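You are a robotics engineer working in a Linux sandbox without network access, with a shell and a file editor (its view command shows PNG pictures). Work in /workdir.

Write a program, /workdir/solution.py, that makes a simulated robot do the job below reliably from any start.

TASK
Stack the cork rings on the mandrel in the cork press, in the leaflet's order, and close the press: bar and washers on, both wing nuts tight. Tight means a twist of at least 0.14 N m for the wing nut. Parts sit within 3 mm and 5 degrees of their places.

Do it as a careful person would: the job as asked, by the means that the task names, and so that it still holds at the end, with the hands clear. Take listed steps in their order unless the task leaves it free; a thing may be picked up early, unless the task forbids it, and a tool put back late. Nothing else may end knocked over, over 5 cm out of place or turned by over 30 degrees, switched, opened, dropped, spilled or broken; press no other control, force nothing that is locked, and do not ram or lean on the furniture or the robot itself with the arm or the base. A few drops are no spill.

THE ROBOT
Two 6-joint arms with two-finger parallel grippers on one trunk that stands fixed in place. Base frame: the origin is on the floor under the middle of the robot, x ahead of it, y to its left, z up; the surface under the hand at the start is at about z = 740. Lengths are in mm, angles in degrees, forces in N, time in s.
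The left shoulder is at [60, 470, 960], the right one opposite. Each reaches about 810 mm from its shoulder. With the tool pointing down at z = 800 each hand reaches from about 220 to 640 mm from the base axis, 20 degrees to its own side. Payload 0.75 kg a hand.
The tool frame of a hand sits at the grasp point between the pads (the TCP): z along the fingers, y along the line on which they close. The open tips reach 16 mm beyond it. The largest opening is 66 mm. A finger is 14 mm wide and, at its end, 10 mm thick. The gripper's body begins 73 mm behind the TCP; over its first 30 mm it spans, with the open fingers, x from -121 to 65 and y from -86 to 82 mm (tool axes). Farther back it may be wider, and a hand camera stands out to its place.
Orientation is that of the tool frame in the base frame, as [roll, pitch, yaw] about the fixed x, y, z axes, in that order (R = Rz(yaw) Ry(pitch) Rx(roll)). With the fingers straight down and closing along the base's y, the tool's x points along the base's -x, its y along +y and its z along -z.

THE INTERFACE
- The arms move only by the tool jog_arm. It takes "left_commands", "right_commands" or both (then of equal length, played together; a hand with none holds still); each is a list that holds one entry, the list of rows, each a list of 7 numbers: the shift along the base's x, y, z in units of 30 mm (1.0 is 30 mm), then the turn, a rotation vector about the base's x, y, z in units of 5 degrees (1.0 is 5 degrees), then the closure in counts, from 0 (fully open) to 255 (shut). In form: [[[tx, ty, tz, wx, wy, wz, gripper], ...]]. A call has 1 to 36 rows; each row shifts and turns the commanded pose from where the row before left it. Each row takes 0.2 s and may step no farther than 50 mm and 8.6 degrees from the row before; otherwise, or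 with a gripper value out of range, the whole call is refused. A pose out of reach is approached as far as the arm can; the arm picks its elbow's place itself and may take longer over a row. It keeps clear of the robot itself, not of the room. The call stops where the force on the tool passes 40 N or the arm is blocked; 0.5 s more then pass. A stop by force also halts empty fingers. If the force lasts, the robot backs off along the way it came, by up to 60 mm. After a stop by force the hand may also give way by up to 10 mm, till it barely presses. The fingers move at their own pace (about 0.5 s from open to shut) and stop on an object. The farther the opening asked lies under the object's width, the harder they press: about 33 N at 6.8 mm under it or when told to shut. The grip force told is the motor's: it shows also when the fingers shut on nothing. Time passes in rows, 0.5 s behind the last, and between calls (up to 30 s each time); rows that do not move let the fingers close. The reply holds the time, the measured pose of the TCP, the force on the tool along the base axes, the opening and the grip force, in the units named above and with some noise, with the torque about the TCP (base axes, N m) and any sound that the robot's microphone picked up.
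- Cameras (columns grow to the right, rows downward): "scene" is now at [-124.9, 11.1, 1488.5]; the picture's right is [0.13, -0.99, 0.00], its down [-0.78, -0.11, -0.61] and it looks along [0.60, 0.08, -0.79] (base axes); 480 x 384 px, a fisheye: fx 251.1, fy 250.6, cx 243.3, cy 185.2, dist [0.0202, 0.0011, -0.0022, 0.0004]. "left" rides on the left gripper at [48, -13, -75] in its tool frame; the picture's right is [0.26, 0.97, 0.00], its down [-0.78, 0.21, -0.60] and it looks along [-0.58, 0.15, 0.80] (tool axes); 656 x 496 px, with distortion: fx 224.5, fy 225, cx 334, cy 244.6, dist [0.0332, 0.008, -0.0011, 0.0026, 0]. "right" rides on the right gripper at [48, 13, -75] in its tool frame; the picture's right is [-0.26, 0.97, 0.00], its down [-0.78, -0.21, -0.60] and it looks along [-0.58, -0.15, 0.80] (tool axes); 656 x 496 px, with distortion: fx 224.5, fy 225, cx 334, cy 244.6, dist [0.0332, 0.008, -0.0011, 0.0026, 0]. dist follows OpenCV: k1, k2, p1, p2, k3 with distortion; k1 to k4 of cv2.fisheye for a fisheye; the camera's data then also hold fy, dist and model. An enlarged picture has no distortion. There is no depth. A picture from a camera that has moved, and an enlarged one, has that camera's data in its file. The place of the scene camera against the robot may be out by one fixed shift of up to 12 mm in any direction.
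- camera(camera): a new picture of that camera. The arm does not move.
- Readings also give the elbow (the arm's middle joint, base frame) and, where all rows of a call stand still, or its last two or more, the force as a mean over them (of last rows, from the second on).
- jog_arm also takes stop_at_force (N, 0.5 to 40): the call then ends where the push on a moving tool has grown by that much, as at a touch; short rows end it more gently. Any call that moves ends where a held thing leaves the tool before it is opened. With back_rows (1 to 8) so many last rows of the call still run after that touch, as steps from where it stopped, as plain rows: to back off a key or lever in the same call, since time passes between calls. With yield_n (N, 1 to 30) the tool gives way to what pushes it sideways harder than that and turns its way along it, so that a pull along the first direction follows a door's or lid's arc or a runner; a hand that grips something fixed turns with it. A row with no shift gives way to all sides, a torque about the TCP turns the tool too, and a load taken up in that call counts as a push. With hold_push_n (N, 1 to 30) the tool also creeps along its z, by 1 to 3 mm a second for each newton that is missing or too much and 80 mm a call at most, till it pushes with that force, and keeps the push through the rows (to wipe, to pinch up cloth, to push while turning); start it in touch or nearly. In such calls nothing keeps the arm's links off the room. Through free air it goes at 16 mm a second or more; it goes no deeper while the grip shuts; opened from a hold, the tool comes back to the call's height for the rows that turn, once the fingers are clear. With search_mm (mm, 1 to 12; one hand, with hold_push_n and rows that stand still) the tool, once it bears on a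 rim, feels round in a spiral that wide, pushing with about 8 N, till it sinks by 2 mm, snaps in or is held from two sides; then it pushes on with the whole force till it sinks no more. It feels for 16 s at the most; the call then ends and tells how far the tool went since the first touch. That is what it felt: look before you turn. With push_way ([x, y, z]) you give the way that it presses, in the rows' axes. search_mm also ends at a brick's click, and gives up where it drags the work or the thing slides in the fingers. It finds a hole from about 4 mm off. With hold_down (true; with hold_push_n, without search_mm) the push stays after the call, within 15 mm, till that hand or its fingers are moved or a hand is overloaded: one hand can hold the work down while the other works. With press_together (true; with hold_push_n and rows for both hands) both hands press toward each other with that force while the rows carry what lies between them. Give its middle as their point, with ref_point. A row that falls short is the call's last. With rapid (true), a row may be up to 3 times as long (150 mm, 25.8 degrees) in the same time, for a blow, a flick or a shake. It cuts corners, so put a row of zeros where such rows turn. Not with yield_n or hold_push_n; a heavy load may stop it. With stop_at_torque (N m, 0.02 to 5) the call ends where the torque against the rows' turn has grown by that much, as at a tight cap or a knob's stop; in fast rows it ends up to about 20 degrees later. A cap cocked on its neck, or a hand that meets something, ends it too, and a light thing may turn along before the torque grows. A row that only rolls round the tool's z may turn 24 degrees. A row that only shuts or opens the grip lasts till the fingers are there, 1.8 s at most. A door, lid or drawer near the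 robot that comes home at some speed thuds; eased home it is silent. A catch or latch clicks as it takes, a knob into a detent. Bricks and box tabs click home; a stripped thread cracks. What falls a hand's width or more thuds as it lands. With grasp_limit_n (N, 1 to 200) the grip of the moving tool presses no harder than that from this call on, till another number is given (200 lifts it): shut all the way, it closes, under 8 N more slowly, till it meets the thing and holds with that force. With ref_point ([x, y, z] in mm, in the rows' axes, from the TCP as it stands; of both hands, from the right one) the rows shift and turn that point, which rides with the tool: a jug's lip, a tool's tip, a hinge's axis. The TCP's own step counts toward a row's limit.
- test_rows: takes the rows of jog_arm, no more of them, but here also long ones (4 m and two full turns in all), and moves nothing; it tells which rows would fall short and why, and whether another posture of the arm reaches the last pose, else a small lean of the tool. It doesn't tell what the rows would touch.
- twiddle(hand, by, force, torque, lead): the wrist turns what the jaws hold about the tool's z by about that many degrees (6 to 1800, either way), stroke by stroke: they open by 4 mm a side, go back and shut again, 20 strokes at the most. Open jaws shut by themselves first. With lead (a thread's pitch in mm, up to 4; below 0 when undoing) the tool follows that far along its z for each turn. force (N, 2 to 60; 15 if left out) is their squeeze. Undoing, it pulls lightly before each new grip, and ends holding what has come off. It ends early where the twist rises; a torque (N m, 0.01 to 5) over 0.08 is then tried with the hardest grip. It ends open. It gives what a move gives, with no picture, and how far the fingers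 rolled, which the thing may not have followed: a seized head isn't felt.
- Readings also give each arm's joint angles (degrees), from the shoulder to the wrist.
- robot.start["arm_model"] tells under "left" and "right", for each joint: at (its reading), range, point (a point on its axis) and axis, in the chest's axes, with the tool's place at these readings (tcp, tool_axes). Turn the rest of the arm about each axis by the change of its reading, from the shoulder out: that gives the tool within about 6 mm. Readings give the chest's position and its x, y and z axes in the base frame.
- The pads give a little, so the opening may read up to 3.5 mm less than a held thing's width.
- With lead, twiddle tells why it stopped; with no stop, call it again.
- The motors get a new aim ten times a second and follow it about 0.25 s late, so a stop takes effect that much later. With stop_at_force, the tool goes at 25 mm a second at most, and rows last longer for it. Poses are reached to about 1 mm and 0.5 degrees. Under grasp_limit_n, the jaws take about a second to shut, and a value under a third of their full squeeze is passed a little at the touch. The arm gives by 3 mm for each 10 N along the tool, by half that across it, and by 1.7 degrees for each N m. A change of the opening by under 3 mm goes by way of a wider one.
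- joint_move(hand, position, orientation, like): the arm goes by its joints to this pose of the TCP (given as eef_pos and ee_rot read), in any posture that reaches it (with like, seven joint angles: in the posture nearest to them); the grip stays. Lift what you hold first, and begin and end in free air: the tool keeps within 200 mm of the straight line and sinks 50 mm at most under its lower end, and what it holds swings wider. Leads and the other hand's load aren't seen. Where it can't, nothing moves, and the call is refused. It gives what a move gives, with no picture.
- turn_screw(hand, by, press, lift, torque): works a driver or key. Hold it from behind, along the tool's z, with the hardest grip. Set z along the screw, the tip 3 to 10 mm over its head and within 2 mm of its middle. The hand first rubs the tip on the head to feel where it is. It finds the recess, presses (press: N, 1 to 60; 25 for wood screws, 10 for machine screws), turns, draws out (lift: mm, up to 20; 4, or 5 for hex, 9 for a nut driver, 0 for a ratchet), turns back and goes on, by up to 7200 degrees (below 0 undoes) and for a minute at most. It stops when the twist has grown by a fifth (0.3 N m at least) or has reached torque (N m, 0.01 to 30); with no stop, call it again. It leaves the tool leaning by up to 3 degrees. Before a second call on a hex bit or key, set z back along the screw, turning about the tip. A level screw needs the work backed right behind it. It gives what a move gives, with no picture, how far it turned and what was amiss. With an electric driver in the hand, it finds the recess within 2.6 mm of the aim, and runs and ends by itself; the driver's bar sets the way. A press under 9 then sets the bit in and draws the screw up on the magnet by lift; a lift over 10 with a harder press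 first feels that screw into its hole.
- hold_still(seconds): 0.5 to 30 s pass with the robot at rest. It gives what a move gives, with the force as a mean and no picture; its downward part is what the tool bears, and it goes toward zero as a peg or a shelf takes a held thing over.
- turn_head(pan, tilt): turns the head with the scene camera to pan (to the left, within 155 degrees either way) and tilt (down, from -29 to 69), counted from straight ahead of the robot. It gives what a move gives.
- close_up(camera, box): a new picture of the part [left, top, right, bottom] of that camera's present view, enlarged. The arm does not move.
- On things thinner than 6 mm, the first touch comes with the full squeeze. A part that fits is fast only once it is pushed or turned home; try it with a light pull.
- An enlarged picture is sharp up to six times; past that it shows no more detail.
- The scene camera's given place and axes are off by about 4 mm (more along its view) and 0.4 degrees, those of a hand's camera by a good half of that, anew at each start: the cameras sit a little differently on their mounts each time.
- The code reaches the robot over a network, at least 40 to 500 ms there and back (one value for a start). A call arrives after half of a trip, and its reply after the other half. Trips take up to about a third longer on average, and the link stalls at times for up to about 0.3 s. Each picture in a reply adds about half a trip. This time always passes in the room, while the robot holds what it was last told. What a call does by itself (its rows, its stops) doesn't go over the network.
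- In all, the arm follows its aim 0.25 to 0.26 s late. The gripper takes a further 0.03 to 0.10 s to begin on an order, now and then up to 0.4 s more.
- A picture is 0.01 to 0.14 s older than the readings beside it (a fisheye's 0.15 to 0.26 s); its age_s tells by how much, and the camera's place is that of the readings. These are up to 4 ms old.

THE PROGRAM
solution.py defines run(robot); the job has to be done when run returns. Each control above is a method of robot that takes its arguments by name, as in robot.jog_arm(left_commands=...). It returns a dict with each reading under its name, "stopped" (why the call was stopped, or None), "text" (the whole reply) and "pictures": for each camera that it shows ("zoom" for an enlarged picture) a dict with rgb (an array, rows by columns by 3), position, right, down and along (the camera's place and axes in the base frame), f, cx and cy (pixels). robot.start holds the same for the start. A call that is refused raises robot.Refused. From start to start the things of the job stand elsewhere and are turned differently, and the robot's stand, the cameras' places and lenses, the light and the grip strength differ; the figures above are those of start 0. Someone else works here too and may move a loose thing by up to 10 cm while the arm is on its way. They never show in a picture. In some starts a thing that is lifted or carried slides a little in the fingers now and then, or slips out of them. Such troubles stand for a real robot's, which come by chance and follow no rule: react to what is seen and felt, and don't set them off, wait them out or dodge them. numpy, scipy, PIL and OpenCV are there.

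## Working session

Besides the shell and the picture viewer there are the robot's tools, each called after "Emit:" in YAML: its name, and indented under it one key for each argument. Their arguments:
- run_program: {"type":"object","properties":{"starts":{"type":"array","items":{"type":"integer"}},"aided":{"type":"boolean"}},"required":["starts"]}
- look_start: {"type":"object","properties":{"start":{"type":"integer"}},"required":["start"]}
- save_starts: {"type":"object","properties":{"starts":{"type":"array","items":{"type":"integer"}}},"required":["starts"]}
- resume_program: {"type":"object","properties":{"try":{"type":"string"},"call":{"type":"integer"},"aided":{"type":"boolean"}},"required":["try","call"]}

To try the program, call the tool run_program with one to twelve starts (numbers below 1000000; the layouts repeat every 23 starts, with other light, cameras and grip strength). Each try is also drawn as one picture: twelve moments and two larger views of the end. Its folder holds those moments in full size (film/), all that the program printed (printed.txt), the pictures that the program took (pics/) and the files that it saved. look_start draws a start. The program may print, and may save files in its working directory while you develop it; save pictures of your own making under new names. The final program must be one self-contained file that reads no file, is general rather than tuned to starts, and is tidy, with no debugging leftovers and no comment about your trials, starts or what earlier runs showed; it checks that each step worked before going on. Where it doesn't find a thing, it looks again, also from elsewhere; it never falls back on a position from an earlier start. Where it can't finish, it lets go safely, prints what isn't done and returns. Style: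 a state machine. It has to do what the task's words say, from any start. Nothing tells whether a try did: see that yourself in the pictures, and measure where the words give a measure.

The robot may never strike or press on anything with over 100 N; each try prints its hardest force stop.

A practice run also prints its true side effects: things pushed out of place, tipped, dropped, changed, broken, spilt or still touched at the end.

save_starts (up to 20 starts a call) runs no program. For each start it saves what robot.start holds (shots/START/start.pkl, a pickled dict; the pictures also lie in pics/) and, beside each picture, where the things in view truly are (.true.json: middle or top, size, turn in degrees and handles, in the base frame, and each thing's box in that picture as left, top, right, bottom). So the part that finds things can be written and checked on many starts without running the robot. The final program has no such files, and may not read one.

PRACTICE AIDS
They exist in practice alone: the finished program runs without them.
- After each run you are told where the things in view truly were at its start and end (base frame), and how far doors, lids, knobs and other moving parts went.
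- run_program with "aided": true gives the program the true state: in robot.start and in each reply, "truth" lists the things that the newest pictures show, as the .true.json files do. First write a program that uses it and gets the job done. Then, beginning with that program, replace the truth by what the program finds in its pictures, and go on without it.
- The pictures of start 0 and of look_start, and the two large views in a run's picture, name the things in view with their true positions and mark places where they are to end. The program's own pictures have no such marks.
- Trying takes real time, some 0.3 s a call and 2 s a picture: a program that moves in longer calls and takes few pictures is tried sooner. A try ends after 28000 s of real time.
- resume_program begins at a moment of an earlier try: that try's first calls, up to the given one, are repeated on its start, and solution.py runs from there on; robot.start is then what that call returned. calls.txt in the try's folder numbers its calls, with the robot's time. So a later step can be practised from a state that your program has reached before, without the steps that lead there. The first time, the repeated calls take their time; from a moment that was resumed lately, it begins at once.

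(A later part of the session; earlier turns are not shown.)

```bash
cd /workdir; cat src/a_geometry.py src/b_shapes.py
```

```text
from dataclasses import dataclass, field
from functools import cached_property, lru_cache

import cv2
import numpy as np
from scipy.spatial import ConvexHull, KDTree
from scipy.spatial.transform import Rotation

# ---------------------------------------------------------------------------------------------
# Geometry. Lengths are in mm, angles in degrees; a pose is a 4 x 4 matrix.
# ---------------------------------------------------------------------------------------------

UP = np.array([0.0, 0.0, 1.0])


def unit(v):
    return v / (np.linalg.norm(v, axis=-1, keepdims=True) + 1e-12)


def rot(vector):
    """The rotation matrix of a rotation vector."""
    return cv2.Rodrigues(np.radians(np.asarray(vector, float)))[0]


def rotvec(matrix):
    return Rotation.from_matrix(matrix).as_rotvec(degrees=True)


def rot_y(angle):
    return rot([0, angle, 0])


def rot_z(angle):
    return rot([0, 0, angle])


def swing(a, b):
    """The smallest rotation that turns direction a into direction b."""
    return rot(unit(np.cross(a, b) + [1e-9, 0, 0]) * angle_between(a, b))


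def angle_between(a, b):
    return np.degrees(np.arctan2(np.linalg.norm(np.cross(a, b)), np.dot(a, b)))


def heading(v):
    return np.degrees(np.arctan2(v[1], v[0]))


def wrap(angle, period=360):
    return (angle + period / 2) % period - period / 2


def frame(origin=(0, 0, 0), axes=None):
    pose = np.eye(4)
    pose[:3, 3] = origin
    if axes is not None:
        pose[:3, :3] = axes
    return pose


def inverse(pose):
    return frame(-pose[:3, 3] @ pose[:3, :3], pose[:3, :3].T)


def apply(pose, points):
    return np.asarray(points, float) @ pose[:3, :3].T + pose[:3, 3]


def shifted(pose, shift):
    return frame(pose[:3, 3] + shift, pose[:3, :3])


def nudged(pose, x):
    """The pose shifted by x[:3] and turned about its own origin by x[3:6]."""
    return frame(pose[:3, 3] + x[:3], rot(x[3:6]) @ pose[:3, :3])


def difference(pose, base):
    """The nudge that takes base to pose."""
    return np.r_[pose[:3, 3] - base[:3, 3], rotvec(pose[:3, :3] @ base[:3, :3].T)]


def span(a, b):
    """The level distance between two points."""
    return float(np.hypot(a[0] - b[0], a[1] - b[1]))


def jacobian(function, x, steps):
    base = function(x)
    columns = [(function(x + step * e) - base) / step for e, step in zip(np.eye(len(x)), steps)]
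    return base, np.stack(columns, -1)


class Solid:
    """A convex body, held as its corners and its outward face planes."""

    def __init__(self, corners, planes=None):
        self.corners = np.asarray(corners, float)
        if planes is None:
            planes = np.unique(ConvexHull(self.corners).equations.round(6), axis=0)
        self.planes = planes
        self.low, self.high = self.corners.min(0), self.corners.max(0)
        self.middle = (self.low + self.high) / 2
        self.radius = np.linalg.norm(self.corners - self.middle, axis=1).max()

    def at(self, pose):
        normals = self.planes[:, :3] @ pose[:3, :3].T
        return Solid(apply(pose, self.corners), np.c_[normals, self.planes[:, 3] - normals @ pose[:3, 3]])

    def gap(self, other):
        """A lower bound of the distance to another solid; below zero where they overlap."""
        return max((b.corners @ a.planes[:, :3].T + a.planes[:, 3]).min(0).max()
                   for a, b in ((self, other), (other, self)))

    def hides(self, eye, points, skin=0.25):
        """Which points lie behind or inside this solid, seen from the eye."""
        height = self.planes[:, :3] @ eye + self.planes[:, 3] + skin
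        rate = (points - eye) @ self.planes[:, :3].T + 1e-12
        crossing = -height / rate
        enter = np.where(rate < 0, crossing, 0).max(1)
        leave = np.where(rate > 0, crossing, 1).min(1)
        return np.maximum(enter, 0) < np.minimum(leave, 1)


# ---------------------------------------------------------------------------------------------
# The shapes of the things: solids to keep clear of, and edges to find in pictures.
# ---------------------------------------------------------------------------------------------

def segment(a, b, step):
    """Edge samples (point, tangent) along a straight line."""
    a, b = np.asarray(a, float), np.asarray(b, float)
    count = max(1, round(np.linalg.norm(b - a) / step))
    share = (np.arange(count) + 0.5) / count
    return np.stack([a + share[:, None] * (b - a), np.tile(unit(b - a), (count, 1))], 1)


def circle(radius, centre, count):
    """Edge samples (point, tangent) round a level circle."""
    angles = 2 * np.pi * np.arange(count) / count
    c, s = np.cos(angles), np.sin(angles)
    return np.stack([radius * np.c_[c, s, 0 * c] + centre, np.c_[-s, c, 0 * c]], 1)


class Shape:
    """Boxes, upright cylinders and holes in a thing's own frame."""

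    def __init__(self, step):
        self.step, self.solids, self.rods = step, [], []
        self.lines = np.zeros((0, 2, 3))

    def draw(self, *samples):
        self.lines = np.concatenate([self.lines, *samples])
        return self

    def prism(self, lower, upper, drawn=True):
        self.solids.append(Solid(np.r_[lower, upper]))
        for i in range(len(lower) if drawn else 0):
            self.draw(*(segment(a, b, self.step) for a, b in
                        ((lower[i - 1], lower[i]), (upper[i - 1], upper[i]), (lower[i], upper[i]))))
        return self

    def box(self, xs, ys, zs, drawn=True):
        outline = [(xs[0], ys[0]), (xs[1], ys[0]), (xs[1], ys[1]), (xs[0], ys[1])]
        return self.prism(*(np.array([(x, y, z) for x, y in outline], float) for z in zs), drawn)

    def rim(self, radius, z, x=0, y=0):
        return self.draw(circle(radius, [x, y, z], max(10, round(6.3 * radius / min(self.step, 2)))))

    def cylinder(self, radius, zs, x=0, y=0, rims=(0, 1)):
        self.solids.append(Solid(np.concatenate([circle(radius, [x, y, z], 16)[:, 0] for z in zs])))
        self.rods.append((np.array([x, y, 0.0]), radius, zs))
        for k in rims:
            self.rim(radius, zs[k], x, y)
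        return self

    def edges(self, eye):
        """All edge samples, with the cylinders' flanks as an eye in the shape's frame sees them."""
        flanks = []
        for foot, radius, zs in self.rods:
            distance = span(eye, foot)
            if distance > 1.2 * radius and zs[1] - zs[0] > 2 * self.step:
                for side in (-1, 1):
                    turn = heading(eye - foot) + side * np.degrees(np.arccos(radius / distance))
                    point = foot + rot_z(turn)[:, 0] * radius
                    flanks.append(segment(point + zs[0] * UP, point + zs[1] * UP, self.step))
        return np.concatenate([self.lines, *flanks])


TABLE = 740.0
BLOCK_TOP, STUD_TOP, STUD_Y = 32.0, 187.7, 58.0   # in the press's frame, which lies on the table
STAND = np.array([66.8, -70.5, 8.0])              # the mandrel's foot in the parts board's frame
HEIGHT = {"burl": 12.7, "plain": 12.7, "red": 6.0, "green": 6.0,
          "washer": 2.0, "nut": 8.6, "bar": 14.0, "mandrel": 176.0}
RINGS = ("burl", "plain", "red", "green")
FIXTURES = ("press", "ring board", "parts board", "leaflet")


def disc_shape(radius, height, bore):
    shape = Shape(1.5).cylinder(radius, (-height / 2, height / 2))
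    return shape.rim(bore, height / 2).rim(bore, -height / 2)


def nut_shape():
    shape = Shape(1.2).cylinder(7, (-4.3, 4.3)).rim(4.7, 4.3).rim(4.7, -4.3)
    blade = [(6.6, -2.6), (14.8, 2.1), (19, 10.4), (17, 14.7), (12.3, 14.7), (6.6, 4.4)]
    for side in (-1, 1):
        shape.prism(*(np.array([(side * r, y, z) for r, z in blade]) for y in (-1.57, 1.57)))
    return shape


def bar_shape():
    shape = Shape(3).box((-15, 15), (-78, 78), (-6.8, 6.8))
    for y in (-STUD_Y, 0, STUD_Y):
        shape.rim(4.65, 6.8, 0, y).rim(4.65, -6.8, 0, y)
    return shape


def press_shape():
    shape = Shape(4).box((-38.5, 38.5), (-105, 105), (3.3, 6.1)).box((-30, 30), (-80, 80), (6.1, BLOCK_TOP))
    for side in (-1, 1):
        shape.cylinder(3.95, (BLOCK_TOP, STUD_TOP - 1.5), 0, side * STUD_Y, rims=(0,))
        shape.rim(3.1, STUD_TOP, 0, side * STUD_Y).rim(3.4, 6.6, 24, side * 93).rim(3.4, 6.6, -24, side * 93)
    return shape.rim(3.2, BLOCK_TOP)


def ring_board_shape():
    shape = Shape(4).box((-97.5, 97.5), (-120, 120), (0, 8))
    for x in (-66, 0, 66):
        for y in (-90, -30, 30, 90):
            shape.cylinder(8.6, (8, 13.3), x, y).box((x - 2, x + 2), (y - 2, y + 2), (13, 17), drawn=False)
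    return shape


def parts_board_shape():
    shape = Shape(4).box((-97.5, 97.5), (-105, 105), (0, 8)).cylinder(12.9, (8, 35), *STAND[:2])
    for y in (55, -15.2):
        shape.box((0.8, 46.8), (y - 3.9, y + 3.9), (8, 15.2))
    for y in (75, 30):
        shape.cylinder(6.6, (8, 15.1), -54.7, y).box((-57, -52.5), (y - 2, y + 2), (15, 19), drawn=False)
    return shape


def leaflet_shape():
    side = [(0, 0), (0, 8), (160, 255), (200, 255), (200, 0)]
    return Shape(10).prism(*(np.array([(x, y, z) for x, z in side], float) for y in (-215, 215)), drawn=False)


SHAPES = {"burl": disc_shape(15.5, 12.2, 3.5), "plain": disc_shape(15.5, 12.2, 3.5),
          "red": disc_shape(15.5, 5.4, 3.4), "green": disc_shape(15.5, 5.4, 3.4),
          "washer": disc_shape(11.5, 1.9, 4.35), "nut": nut_shape(), "bar": bar_shape(),
          "mandrel": Shape(2.5).cylinder(3, (-86.8, 86.8), rims=()).rim(1.8, 88).rim(1.8, -88),
          "press": press_shape(), "ring board": ring_board_shape(),
          "parts board": parts_board_shape(), "leaflet": leaflet_shape()}


@dataclass(frozen=True, eq=False)
class Thing:
    kind: str
    pose: np.ndarray
    score: float = 1.0

    @property
    def shape(self):
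        return SHAPES[self.kind]

    @property
    def place(self):
        return self.pose[:3, 3]

    @property
    def tilt(self):
        return angle_between(self.pose[:3, 2], UP)

    @cached_property
    def solids(self):
        return [solid.at(self.pose) for solid in self.shape.solids]


def solids_of(things, but=None):
    return [solid for thing in things if thing is not but for solid in thing.solids]
```

```bash
cd /workdir; cat src/c_view.py src/d_survey.py
```

```text
# ---------------------------------------------------------------------------------------------
# Pictures, and fitting shapes to their edges.
# ---------------------------------------------------------------------------------------------

class View:
    """A picture with its camera's pose (x right, y down, z along) and lens."""

    def __init__(self, rgb, pose, focal, centre, distortion=None, fisheye=False):
        self.rgb, self.pose = rgb, pose
        self.focal, self.centre = np.asarray(focal, float), np.asarray(centre, float)
        self.distortion, self.fisheye = distortion, fisheye
        self.blinds = []

    @classmethod
    def of(cls, picture):
        u, _, v = np.linalg.svd(np.array([picture["right"], picture["down"], picture["along"]]).T)
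        return cls(np.ascontiguousarray(picture["rgb"], np.uint8), frame(picture["position"], u @ v),
                   (picture["f"], picture.get("fy", picture["f"])), (picture["cx"], picture["cy"]),
                   picture.get("dist"), picture.get("model") == "fisheye")

    @property
    def eye(self):
        return self.pose[:3, 3]

    def pixel(self, local):
        """The pixels of points given in the camera's frame."""
        xy = np.clip(local[..., :2] / np.maximum(local[..., 2:], 1e-3), -30, 30)
        if self.distortion is not None:
            k, r2 = self.distortion, (xy * xy).sum(-1, keepdims=True)
            if self.fisheye:
                r = np.sqrt(r2) + 1e-9
                t = np.arctan(r)
                xy = xy / r * t * np.polyval([k[3], k[2], k[1], k[0], 1], t * t)
            else:
                r2, a, b = np.minimum(r2, 4), xy[..., :1], xy[..., 1:]
                xy = xy * (1 + k[0] * r2 + k[1] * r2 ** 2) + (r2 < 4) * np.concatenate(
                    [2 * k[2] * a * b + k[3] * (r2 + 2 * a * a), k[2] * (r2 + 2 * b * b) + 2 * k[3] * a * b], -1)
        return xy * self.focal + self.centre

    def project(self, points):
        return self.pixel((np.asarray(points, float) - self.eye) @ self.pose[:3, :3])

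    def ray(self, pixels):
        pixels = np.asarray(pixels, float)
        local = np.concatenate([(pixels - self.centre) / self.focal, np.ones_like(pixels[..., :1])], -1)
        for _ in range(0 if self.distortion is None else 25):
            local[..., :2] += 0.7 * (pixels - self.pixel(local)) / self.focal
        return unit(local) @ self.pose[:3, :3].T

    def hit(self, pixels, z):
        """Where the rays of these pixels meet the level z."""
        ray = self.ray(pixels)
        return self.eye + ray * (z - self.eye[2]) / ray[..., 2:]

    def scale(self, point):
        """Pixels to a millimetre at that point."""
        return self.focal[0] / max((point - self.eye) @ self.pose[:3, 2], 10)

    def margin(self, pixels):
        rows, columns = self.rgb.shape[:2]
        return np.minimum(pixels, np.array([columns - 1, rows - 1]) - pixels).min(-1)

    @staticmethod
    def sample(image, pixels):
        grid = np.atleast_2d(pixels).astype(np.float32).reshape(-1, np.atleast_2d(pixels).shape[-2], 2)
        values = cv2.remap(image, grid, None, cv2.INTER_LINEAR, borderMode=cv2.BORDER_REPLICATE)
        return values.reshape(np.shape(pixels)[:-1] + image.shape[2:])

    @cached_property
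    def tone(self):
        tone = cv2.LUT(self.rgb, np.log(np.arange(256, dtype=np.float32) + 25))
        return cv2.GaussianBlur(tone, (0, 0), 0.7, dst=tone)

    @cached_property
    def grain(self):
        """The edges' strength and direction, as a vector at twice their normal's angle."""
        grain = np.zeros((*self.rgb.shape[:2], 2), np.float32)
        for top in range(0, len(grain), 128):
            start = max(top - 1, 0)
            gx, gy = (cv2.Sobel(self.tone[start:top + 129], cv2.CV_32F, k, 1 - k, scale=1 / 8)[top - start:][:128]
                      for k in (1, 0))
            xx, xy, yy = (np.einsum("ijk,ijk->ij", a, b) / 3 for a, b in ((gx, gx), (gx, gy), (gy, gy)))
            grain[top:top + 128] = np.dstack([xx - yy, 2 * xy]) / (xx + yy + 0.02 * np.sqrt(xx + yy) + 1e-9)[..., None]
        return grain

    def outline(self, shape, pose, solids=(), border=2):
        """The shape's edge samples in sight: own points, pixels and normals in the picture."""
        eye = apply(inverse(pose), self.eye)
        edges = shape.edges(eye)
        points = apply(pose, edges[:, 0])
        pixels = self.project(points)
        keep = np.flatnonzero(self.margin(pixels) > border)
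        for solid in shape.solids:
            keep = keep[~solid.hides(eye, edges[keep, 0])]
        if len(keep):
            middle = points[keep].mean(0)
            toward, reach = unit(middle - self.eye), np.linalg.norm(points[keep] - middle, axis=1).max()
            for solid in (*solids, *self.blinds):
                if np.linalg.norm(np.cross(solid.middle - self.eye, toward)) < solid.radius + reach:
                    keep = keep[~solid.hides(self.eye, points[keep])]
        tangents = unit(self.project(apply(pose, edges[keep, 0] + 0.1 * edges[keep, 1])) - pixels[keep])
        return edges[keep, 0], pixels[keep], tangents[:, ::-1] * [-1, 1]

    def nearest_edges(self, pixels, normals, width):
        """For each sample, the offset of the best edge along its normal, and that edge's worth."""
        offsets = np.arange(-np.ceil(width) - 1, np.ceil(width) + 1.01, 0.5)
        line = pixels[:, None] + offsets[None, :, None] * normals[:, None]
        along = (normals[:, ::-1] * [1, -1])[:, None]
        profile = sum(self.sample(self.tone, line + k * along) for k in (-1.5, 0, 1.5)) / 3
        slope = np.sqrt(((profile[:, 2:] - profile[:, :-2]) ** 2).mean(2))
        left, here, right = slope[:, :-2], slope[:, 1:-1], slope[:, 2:]
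        offsets = offsets[2:-2]
        merit = (here >= right) * (here > left) * here / (here + 0.03) * np.exp(-0.7 * (offsets / width) ** 2)
        best = np.arange(len(pixels)), merit.argmax(1)
        bend = np.minimum(left[best] - 2 * here[best] + right[best], -1e-9)
        shift = np.clip(0.25 * (left[best] - right[best]) / bend, -0.3, 0.3)
        return offsets[best[1]] + shift, (merit[best] > 0) * here[best] ** 2 / (here[best] ** 2 + 0.012 ** 2)

    def votes(self, pixels, normals, reach):
        """How well an outline matches the picture's edges at each shift of up to reach pixels."""
        size = 2 * reach + 1
        low = np.round(pixels.min(0)).astype(int) - reach
        high = np.round(pixels.max(0)).astype(int) + reach + 1
        patch = cv2.warpAffine(self.grain, np.float32([[1, 0, -low[0]], [0, 1, -low[1]]]),
                               tuple(map(int, high - low)), flags=cv2.INTER_NEAREST)
        even, odd = cv2.split(patch)
        total = np.zeros((size, size), np.float32)
        for (u, v), (a, b) in zip(np.round(pixels).astype(int) - low - reach, normals):
            window = np.s_[v:v + size, u:u + size]
            total += cv2.max(cv2.addWeighted(even[window], a * a - b * b, odd[window], 2 * a * b, 0), 0)
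        return total / len(pixels)


def slide(view, shape, pose, reach, solids=()):
    """Search across the line of sight, by up to reach mm, for the best match: (score, pose)."""
    centre = pose[:3, 3]
    reach = int(min(reach * view.scale(centre), 250)) + 1
    _, pixels, normals = view.outline(shape, pose, solids, border=-reach / 2)
    if len(pixels) < 12:
        return 0.0, pose
    stride = len(pixels) // 150 + 1
    votes = view.votes(pixels[::stride], normals[::stride], reach)
    _, score, _, peak = cv2.minMaxLoc(cv2.GaussianBlur(votes, (0, 0), 0.8))
    ray = view.ray(view.project(centre) + peak - reach)
    return score, frame(view.eye + ray * np.linalg.norm(centre - view.eye), pose[:3, :3])


def distinctness(pixels, normals, spacing):
    """For each edge sample, one over the number of samples that fall on the same bit of edge."""
    a, b = KDTree(pixels).query_pairs(max(0.4 * spacing, 1.5), output_type="ndarray").T
    same = np.abs(((pixels[a] - pixels[b]) * normals[a]).sum(1)) < 2
    return 1 / (1 + np.bincount(np.r_[a[same], b[same]], minlength=len(pixels)))


@dataclass
class Fit:
    x: np.ndarray            # the parameters found
    score: float             # the share of the edge samples that lie on an edge
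    count: int               # the number of samples in sight
    evidence: float          # grows with the length of distinct edges explained
    information: np.ndarray  # the inverse covariance that the picture alone gives


def snap(items, place, sigma, widths=(5, 3, 2, 1.5), solids=()):
    """Fit parameters x, of prior spread sigma, so that each (view, shape) at place(x) meets its edges."""
    sigma = np.maximum(np.asarray(sigma, float), 1e-4)
    x = np.zeros(len(sigma))
    for width in widths:
        seen = [view.outline(shape, pose, solids) for (view, shape), pose in zip(items, place(x))]
        live = [k for k, (points, _, _) in enumerate(seen) if len(points)]
        if sum(len(seen[k][0]) for k in live) < 10:
            return Fit(x, 0.0, 0, 0.0, np.zeros((len(x), len(x))))
        offset, worth = map(np.concatenate, zip(*(items[k][0].nearest_edges(*seen[k][1:], width) for k in live)))

        def travel(y):
            poses = place(y)
            return np.concatenate([((items[k][0].project(apply(poses[k], seen[k][0])) - seen[k][1])
                                    * seen[k][2]).sum(1) for k in live])

        slope = jacobian(travel, x, np.full(len(x), 0.01))[1]
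        start, miss = x, offset
        for strictness in (0.7, 0.5, 0.4, 0.3, 0.3):
            weight = worth / (1 + (miss / (width * strictness)) ** 2) ** 2 / 0.5 ** 2
            information = slope.T @ (slope * weight[:, None])
            x = x + np.linalg.solve(information + np.diag(sigma ** -2), slope.T @ (weight * miss) - x / sigma ** 2)
            miss = offset - slope @ (x - start)
    met = worth * np.exp(-(miss / 0.8) ** 2)
    share = np.concatenate([distinctness(*seen[k][1:], items[k][1].step * items[k][0].scale(place(x)[k][:3, 3]))
                            for k in live])
    return Fit(x, met @ share / share.sum(), len(miss), (met - 0.25) @ share, information)


def fit_pose(views, shape, pose, sigma, widths=(5, 3, 2, 1.5), solids=()):
    """Refine one thing's pose in these views: (fit, pose)."""
    fit = snap([(view, shape) for view in views], lambda x: [nudged(pose, x)] * len(views), sigma, widths, solids)
    return fit, nudged(pose, fit.x)


# ---------------------------------------------------------------------------------------------
# Finding the things in a plan of the table, pieced together from the scene camera's close-ups.
# ---------------------------------------------------------------------------------------------

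PLAN_X, PLAN_Y, PLAN_PIXEL = (215, 890), (-735, 825), 0.625
COARSE = 3   # plan pixels to a pixel of the colour maps

# The logarithms of red, green and blue over those of the bare table.
TINT = {"burl": (-0.54, -0.89, -1.12), "red": (0.16, -0.86, -0.94), "plain": (0.28, 0.09, -0.27),
        "green": (-0.92, -0.24, -0.74), "board": (0.09, -0.29, -0.77)}


def make_plan(tiles):
    """One view straight down from the tiles' common eye."""
    eye = tiles[0].eye
    size = [round((high - low) / PLAN_PIXEL) for low, high in (PLAN_X, PLAN_Y)]
    plan = View(None, frame(eye, [[0, -1, 0], [-1, 0, 0], [0, 0, -1]]), [(eye[2] - TABLE) / PLAN_PIXEL] * 2,
                [(PLAN_Y[1] - eye[1]) / PLAN_PIXEL, (PLAN_X[1] - eye[0]) / PLAN_PIXEL])
    plan.rgb = np.zeros((*size, 3), np.uint8)

    def lens(view):
        return np.array([[view.focal[0], 0, view.centre[0]], [0, view.focal[1], view.centre[1]], [0, 0, 1]])

    for top in range(0, size[0], 200):
        strip = plan.rgb[top:top + 200]
        total = np.zeros((*strip.shape[:2], 4), np.float32)
        for tile in tiles:
            inside = np.pad(np.ones(np.subtract(tile.rgb.shape[:2], 4), np.uint8), 2)
            weight = cv2.distanceTransform(inside, cv2.DIST_L1, 3)[..., None] ** 3
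            mapping = lens(plan) @ plan.pose[:3, :3].T @ tile.pose[:3, :3] @ np.linalg.inv(lens(tile))
            mapping[1] -= top * mapping[2]
            total += cv2.warpPerspective(np.dstack([tile.rgb * weight, weight]), mapping, strip.shape[1::-1])
        strip[:] = total[..., :3] / (total[..., 3:] + 1e-6) + 0.5
    return plan


def blur(image, sigma):
    return cv2.GaussianBlur(image.astype(np.float32), (0, 0), sigma)


def peaks(response, count, radius, least):
    """The highest separate peaks of a map, as (column, row)."""
    response, found = response.copy(), []
    while len(found) < count and response.max() > least:
        found.append(cv2.minMaxLoc(response)[3])
        cv2.circle(response, found[-1], int(radius), -9, -1)
    return found


def attitudes(kind):
    """The ways in which a loose part may lie, in lots from the likeliest to the rarest."""
    def leaning(tilts, ways):
        return [rot(tilt * rot_z(way)[:, 0]) for tilt in tilts for way in ways]

    if kind == "nut":
        upright = [rot_z(yaw) for yaw in range(0, 180, 15)]
        return (upright, [rot_z(yaw) @ rot([112, 0, 0]) for yaw in range(0, 360, 15)],
                [lean @ turn for lean in leaning([24], range(0, 360, 60)) for turn in upright[::2]])
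    if kind == "washer":
        return [np.eye(3)], leaning([15, 28, 40], range(0, 360, 40))
    return [np.eye(3)], leaning([14, 28], range(0, 360, 45)), leaning([45], range(0, 360, 40)) + leaning([90], range(0, 180, 20))


def best_match(view, kind, guesses, reach, sigma, solids, keep=3):
    """The thing that fits the view best, from the most promising of the guessed poses: (evidence, thing)."""
    shape, found = SHAPES[kind], []
    widths = (8, 5, 3, 2, 1.5) if view.scale(guesses[0][:3, 3]) * shape.step > 4 else (4, 3, 2, 1.5)
    slid = sorted((slide(view, shape, pose, reach, solids) for pose in guesses), key=lambda s: -s[0])
    for _, pose in slid[:keep]:
        fit, pose = fit_pose([view], shape, pose, sigma, widths, solids)
        trust = 0.4 + 1.2 * fit.count / max(len(view.outline(shape, pose, border=-1e4)[0]), 1)
        if kind == "washer":
            trust = min(trust, 0.3 + 2 * abs(unit(pose[:3, 3] - view.eye) @ pose[:3, 2]))
        found.append((fit.evidence, Thing(kind, pose, fit.score * min(1, trust))))
    return max(found, key=lambda f: f[0])


def recognise(view, kind, centre, reach, solids, depth=3):
    """Fit a small part near that centre, trying the rarer attitudes only if it fits badly."""
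    evidence, best = -np.inf, None
    for rank, lot in enumerate(attitudes(kind)):
        lean = 8 if rank else 2
        match = best_match(view, kind, [frame(centre + 3 * bool(rank) * UP, axes) for axes in lot], reach,
                           [depth + 1, depth + 1, depth, lean, lean, 8], solids)
        if match[0] > evidence + 0.05 * abs(match[0]):
            evidence, best = match
        if best.score > (0.55 if kind == "nut" else 0.7):
            break
    return upright(best)


def upright(thing):
    """The same thing with its axis pointing up, if it is alike from both ends."""
    if thing.kind == "nut" or thing.pose[2, 2] >= 0:
        return thing
    return Thing(thing.kind, thing.pose @ frame(axes=rot_y(180)), thing.score)


def rested(thing, eye, solids):
    """The thing moved along the line of sight till it just lies on what is under it."""
    ray = unit(thing.place - eye)
    under = [s for s in solids if s.high[2] < TABLE + 25 and span(s.middle, thing.place) < s.radius + 90]
    for along in np.arange(12, -30, -0.5):
        moved = Thing(thing.kind, shifted(thing.pose, along * ray), thing.score)
        if all(own.low[2] > TABLE and all(own.gap(s) > -0.8 for s in under) for own in moved.solids):
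            return moved
    return thing


class Survey:
    """What a plan of the table shows."""

    def __init__(self, plan):
        self.plan = plan
        self.colour = np.log(self.shrunk(plan.rgb) + np.float32(4))
        self.busy = self.shrunk(np.einsum("ijk,ijk->ij", plan.grain, plan.grain))
        self.ground, self.table = self.bare_table()
        self.bright = (self.colour - self.ground)[..., 1] > 0.13

    @staticmethod
    def shrunk(image):
        return cv2.resize(image, None, fx=1 / COARSE, fy=1 / COARSE, interpolation=cv2.INTER_AREA)

    def point(self, cell, z):
        return self.plan.hit((np.asarray(cell) + 0.5) * COARSE - 0.5, z)

    def cells(self, points):
        return (self.plan.project(points) + 0.5) / COARSE - 0.5

    def bare_table(self):
        """The colour that the bare table would have at each cell, and the mask of the table top."""
        rows, columns = self.colour.shape[:2]
        v, u = np.float32(np.mgrid[-1:1:rows * 1j, -1:1:columns * 1j])
        terms = np.stack([u ** i * v ** j for i in range(5) for j in range(3) if i + j < 5], -1)
        middle = self.colour[rows // 2:3 * rows // 4, columns // 5:4 * columns // 5].reshape(-1, 3)
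        warmth = middle[:, 0] - middle[:, 2]
        self.ground = mean = np.median(middle[warmth < np.quantile(warmth, 0.4)], 0)
        plain = blur(self.busy, 6) < np.quantile(blur(self.busy, 6)[self.colour[..., 1] > mean[1] - 1], 0.6)
        for hue, brightness in ((0.06, 0.15), (0.05, 0.12), (0.05, 0.1), (0.04, 0.1), (0.04, 0.1)):
            bare = plain & (self.likeness((0, 0, 0), hue, brightness) > 0.3)
            known = terms[bare][::5]
            self.ground = mean + terms @ np.linalg.solve(known.T @ known + 5 * np.eye(terms.shape[-1], dtype="f"),
                                                         known.T @ (self.colour[bare][::5] - mean))
        bare = cv2.morphologyEx(np.uint8(self.likeness((0, 0, 0), 0.07, 0.25) > 0.3), cv2.MORPH_OPEN, np.ones((7, 7)))
        return self.ground, cv2.fillConvexPoly(np.zeros((rows, columns), np.uint8), self.largest_hull(bare), 1)

    @staticmethod
    def largest_hull(mask):
        contours = cv2.findContours(mask, cv2.RETR_EXTERNAL, cv2.CHAIN_APPROX_SIMPLE)[0]
        return cv2.convexHull(max(contours, key=cv2.contourArea))[:, 0] if contours else np.zeros((1, 2), np.int32)

    def likeness(self, tint, hue=0.1, brightness=0.25):
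        miss = self.colour - np.minimum(self.ground + np.float32(tint), np.log(np.float32(255)))
        level = miss.mean(2)
        return np.exp(-0.5 * (((miss - level[..., None]) ** 2).sum(2) / hue ** 2 + (level / brightness) ** 2))

    def covered(self, solids, grow=1):
        mask = np.zeros(self.table.shape, np.uint8)
        for solid in solids:
            cv2.fillConvexPoly(mask, cv2.convexHull(np.int32(np.round(self.cells(solid.corners)))), 1)
        return cv2.dilate(mask, np.ones((2 * grow + 1,) * 2)) > 0

    def patches(self, mask, size, z, count):
        """The poses of the rectangles of that size which the mask fills best."""
        mask = cv2.resize(mask.astype(np.float32), None, fx=0.5, fy=0.5, interpolation=cv2.INTER_AREA)
        cell = 2 * COARSE * PLAN_PIXEL
        half = int(np.hypot(*size) / 2 / cell) + 6
        grid = -cell * np.moveaxis(np.mgrid[-half:half + 1, -half:half + 1], 0, -1)
        best, turn = np.zeros_like(mask), np.zeros_like(mask)
        for yaw in range(-90, 90, 3):
            outside = (np.abs(grid @ rot_z(yaw)[:2, :2]) - np.divide(size, 2)).max(-1)
            core, rim = outside < 0, (outside > 3) & (outside < 15)
            kernel = np.float32(core / core.sum() - 0.7 * rim / rim.sum())
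            response = cv2.filter2D(mask, -1, kernel, borderType=cv2.BORDER_CONSTANT)
            turn[response > best], best = yaw, np.maximum(best, response)
        return [frame(self.point((2 * u + 0.5, 2 * v + 0.5), z), rot_z(turn[v, u]))
                for u, v in peaks(best, count, 12, 0.1)]

    def farther(self, pose, distance):
        return shifted(pose, distance * unit(pose[:3, 3] - self.plan.eye))

    def fixture(self, kind, mask, size, top, turns):
        guesses = [patch @ frame(-top * UP, rot_z(turn))
                   for patch in self.patches(mask, size, TABLE + top, 2) for turn in turns]
        thing = Thing(kind, np.eye(4), 0.0)
        for keep in (4, 3)[:len(guesses)]:
            thing = best_match(self.plan, kind, guesses, 15, [8, 8, 6, 0.5, 0.5, 3], (), keep)[1]
            guesses = [self.farther(thing.pose, distance) for distance in (-14, -7, 0, 7, 14)]
        return thing

    def leaflet(self):
        """The leaflet, from the foot of the one large bright sheet."""
        sheet = cv2.morphologyEx(self.bright & self.table, cv2.MORPH_CLOSE, np.ones((3, 3)))
        for contour in cv2.findContours(sheet, cv2.RETR_EXTERNAL, cv2.CHAIN_APPROX_SIMPLE)[0]:
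            cv2.drawContours(sheet, [contour], 0, 1, -1)
        sheet = cv2.morphologyEx(sheet, cv2.MORPH_OPEN, np.ones((25, 25)))
        corners = self.point(cv2.approxPolyDP(self.largest_hull(sheet), 4, True)[:, 0], TABLE)
        sides = [(a, b) for a, b in zip(corners, np.roll(corners, 1, 0)) if abs(a[1] - b[1]) > 200]
        if not sides:
            return []
        a, b = min(sides, key=lambda side: side[0][0] + side[1][0])
        return [Thing("leaflet", frame((a + b) / 2, rot_z(wrap(heading(b - a) - 90, 180))))]

    def fixtures(self):
        """The press, the boards and the leaflet. Their known sizes also set the camera's height and tilt."""
        leaflet = self.leaflet()
        free = self.table & ~self.covered(solids_of(leaflet), 3)
        board = (self.likeness(TINT["board"], 0.13, 0.25) > 0.25) & free
        things = [self.fixture("press", self.bright & free, (64, 160), BLOCK_TOP - 2, (0,)),
                  self.fixture("ring board", board, (198, 240), 8, (0, 90)),
                  self.fixture("parts board", board, (198, 210), 8, (0, 90, 180, 270))]
        things = [thing for thing in things if thing.score > 0.3]
        eye = self.plan.eye.copy()

        def camera(x):
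            return nudged(self.plan.pose, np.r_[0, 0, x[:3], 0])

        def level(thing, x):
            foot = eye + (thing.place - eye) * (TABLE - eye[2]) / (thing.place[2] - eye[2])
            return frame(foot + [*x[:2], 0], rot_z(heading(thing.pose[:3, 0]) + x[2]))

        def place(x):
            back = self.plan.pose @ inverse(camera(x))
            return [back @ level(thing, x[3 * k + 3:]) for k, thing in enumerate(things)]

        if things:
            x = snap([(self.plan, thing.shape) for thing in things], place,
                     [10, 0.5, 0.5] + [15, 15, 1] * len(things), (4, 3, 2, 1.5, 1.5)).x
            things = [Thing(thing.kind, level(thing, x[3 * k + 3:]), thing.score) for k, thing in enumerate(things)]
            self.plan.pose = camera(x)
        return things + self.leaflet()

    def floor(self, cell, known):
        """The height of the table, or of a board, at that cell."""
        for thing in known:
            if thing.kind.endswith("board"):
                if thing.solids[0].gap(Solid([self.point(cell, TABLE + 6)], np.array([[0, 0, 0, -9.0]]))) < 0:
                    return TABLE + 8
        return TABLE

    def in_front(self, known):
        """The solids that may hide a part or pass for one: all but the boards and their low pegs."""
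        return [s for thing in known for s in thing.solids if not thing.kind.endswith("board") or s.high[2] > TABLE + 25]

    def bar(self, known):
        tall = self.in_front(known)
        wood = self.bright & self.table & ~self.covered(tall, 2)
        finds = []
        for patch in self.patches(wood, (32, 156), TABLE + 16, 2):
            for lean, tilts in ((1, [(0, 0)]), (6, [(p, r) for p in (-7, 0, 7) for r in (-20, 0, 20, 90)])):
                guesses = [self.farther(patch @ frame([0, 0, -5], rot([*tilt, yaw])), distance)
                           for tilt in tilts for yaw in (-2, 0, 2) for distance in (-5, 5)]
                evidence, bar = best_match(self.plan, "bar", guesses, 12, [5, 5, 4, lean, lean, 4], tall, 2 + lean)
                finds.append((evidence * (1.05 if lean == 1 else 1), bar))
        if not finds:
            return []
        bar = max(finds, key=lambda f: f[0])[1]
        return [rested(upright(bar), self.plan.eye, solids_of(known))] if bar.score > 0.35 else []

    def rings(self, known, wanted):
        tall = self.in_front(known)
        free = self.table & ~self.covered(tall)
        likeness = {kind: self.likeness(TINT[kind], 0.13 if kind in ("red", "green") else 0.09, 0.3) for kind in RINGS}
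        likeness["plain"] *= likeness["plain"] > self.likeness(TINT["board"], 0.09, 0.3)
        found = []
        for kind in (kind for kind in RINGS if wanted.count(kind)):
            blob = blur(likeness[kind] * free, 4) - blur(likeness[kind] * free, 12)
            for cell in peaks(blob, wanted.count(kind) + 4, 9, max(0.03, 0.2 * blob.max())):
                centre = self.point(cell, self.floor(cell, known) + HEIGHT[kind] * 0.8) - 0.3 * HEIGHT[kind] * UP
                if len(self.choose(found, (), [kind] * wanted.count(kind), 0.6)) == wanted.count(kind):
                    break
                ring = recognise(self.plan, kind, centre, 10, tall)
                face = self.cells(apply(ring.pose, circle(10, HEIGHT[kind] / 2 * UP, 24)[:, 0]))
                share = np.quantile(View.sample(likeness[kind], face), 0.75)
                found.append(Thing(kind, ring.pose, ring.score * min(1, 0.4 + 2 * share)))
        return self.choose(found, known, wanted, 0.38)

    def fittings(self, known, wanted):
        """Washers and nuts: sought wherever there are edges that the known things don't explain."""
        tall = self.in_front(known)
        explained = np.uint8(self.covered(tall, 2) | (cv2.erode(self.table, np.ones((7, 7))) == 0))
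        for board in (thing for thing in known if thing.kind.endswith("board")):
            for cell in self.cells(apply(board.pose, self.plan.outline(board.shape, board.pose)[0])):
                cv2.circle(explained, tuple(map(int, np.round(cell))), 2, 1, -1)
        x, y = np.meshgrid(*[np.arange(-23, 24) * PLAN_PIXEL] * 2)
        rims = sum(np.exp(-((np.hypot(x, y) - radius) / 0.7) ** 2) for radius in (4.35, 11.5))
        rounds = sum(cv2.filter2D(self.plan.grain[..., k], -1, np.float32(wave(2 * np.arctan2(y, x)) * rims / rims.sum()))
                     for k, wave in enumerate((np.cos, np.sin)))
        rounds = self.shrunk(cv2.dilate(rounds, np.ones((3, 3)))) * self.table * ~self.covered(solids_of(t for t in known if t.kind in HEIGHT or t.kind == 'leaflet'))
        cells = peaks(rounds, 6, 9, 0.08) + peaks(blur(self.busy * (explained == 0), 4), 12, 9, 0.012)
        found = []
        for cell in cells:
            if any(thing.score > 0.6 and span(self.point(cell, thing.place[2]), thing.place) < 18 for thing in found):
                continue
            sure = [thing.kind for thing in self.choose(found, (), wanted, 0.7)]
            for kind in (kind for kind in ("washer", "nut") if sure.count(kind) < wanted.count(kind)):
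                centre = self.point(cell, self.floor(cell, known) + HEIGHT[kind] * 0.8) - 0.3 * HEIGHT[kind] * UP
                thing = recognise(self.plan, kind, centre, 12, tall)
                found.append(Thing(kind, thing.pose, thing.score * (1.25 if kind == "nut" else 1)))
                if found[-1].score > 0.7:
                    break
        return self.choose(found, known, wanted, 0.36)

    def choose(self, found, known, wanted, least):
        """The best of the finds that don't overlap, and of each kind no more than are wanted."""
        chosen = []
        for thing in sorted(found, key=lambda t: -t.score):
            room = sum(t.kind == thing.kind for t in chosen) < wanted.count(thing.kind)
            if room and thing.score > least and all(span(thing.place, t.place) > 18 for t in chosen):
                chosen.append(thing)
        return [rested(thing, self.plan.eye, solids_of(known)) for thing in chosen]

    def mandrel(self, known):
        for board in (thing for thing in known if thing.kind == "parts board"):
            pose = frame(apply(board.pose, STAND + HEIGHT["mandrel"] / 2 * UP))
            fit, pose = fit_pose([self.plan], SHAPES["mandrel"], pose, [0.7, 0.7, 0.3, 0.7, 0.7, 0], solids=board.solids)
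            if fit.score > 0.25:
                return [Thing("mandrel", pose, fit.score)]
        return []

    def parts(self, known, wanted):
        """The loose parts of the wanted kinds, one entry of wanted for each."""
        found = self.mandrel(known) if "mandrel" in wanted else []
        found += self.bar(known + found) if "bar" in wanted else []
        found += self.rings(known + found, wanted)
        return found + self.fittings(known + found, wanted)
```

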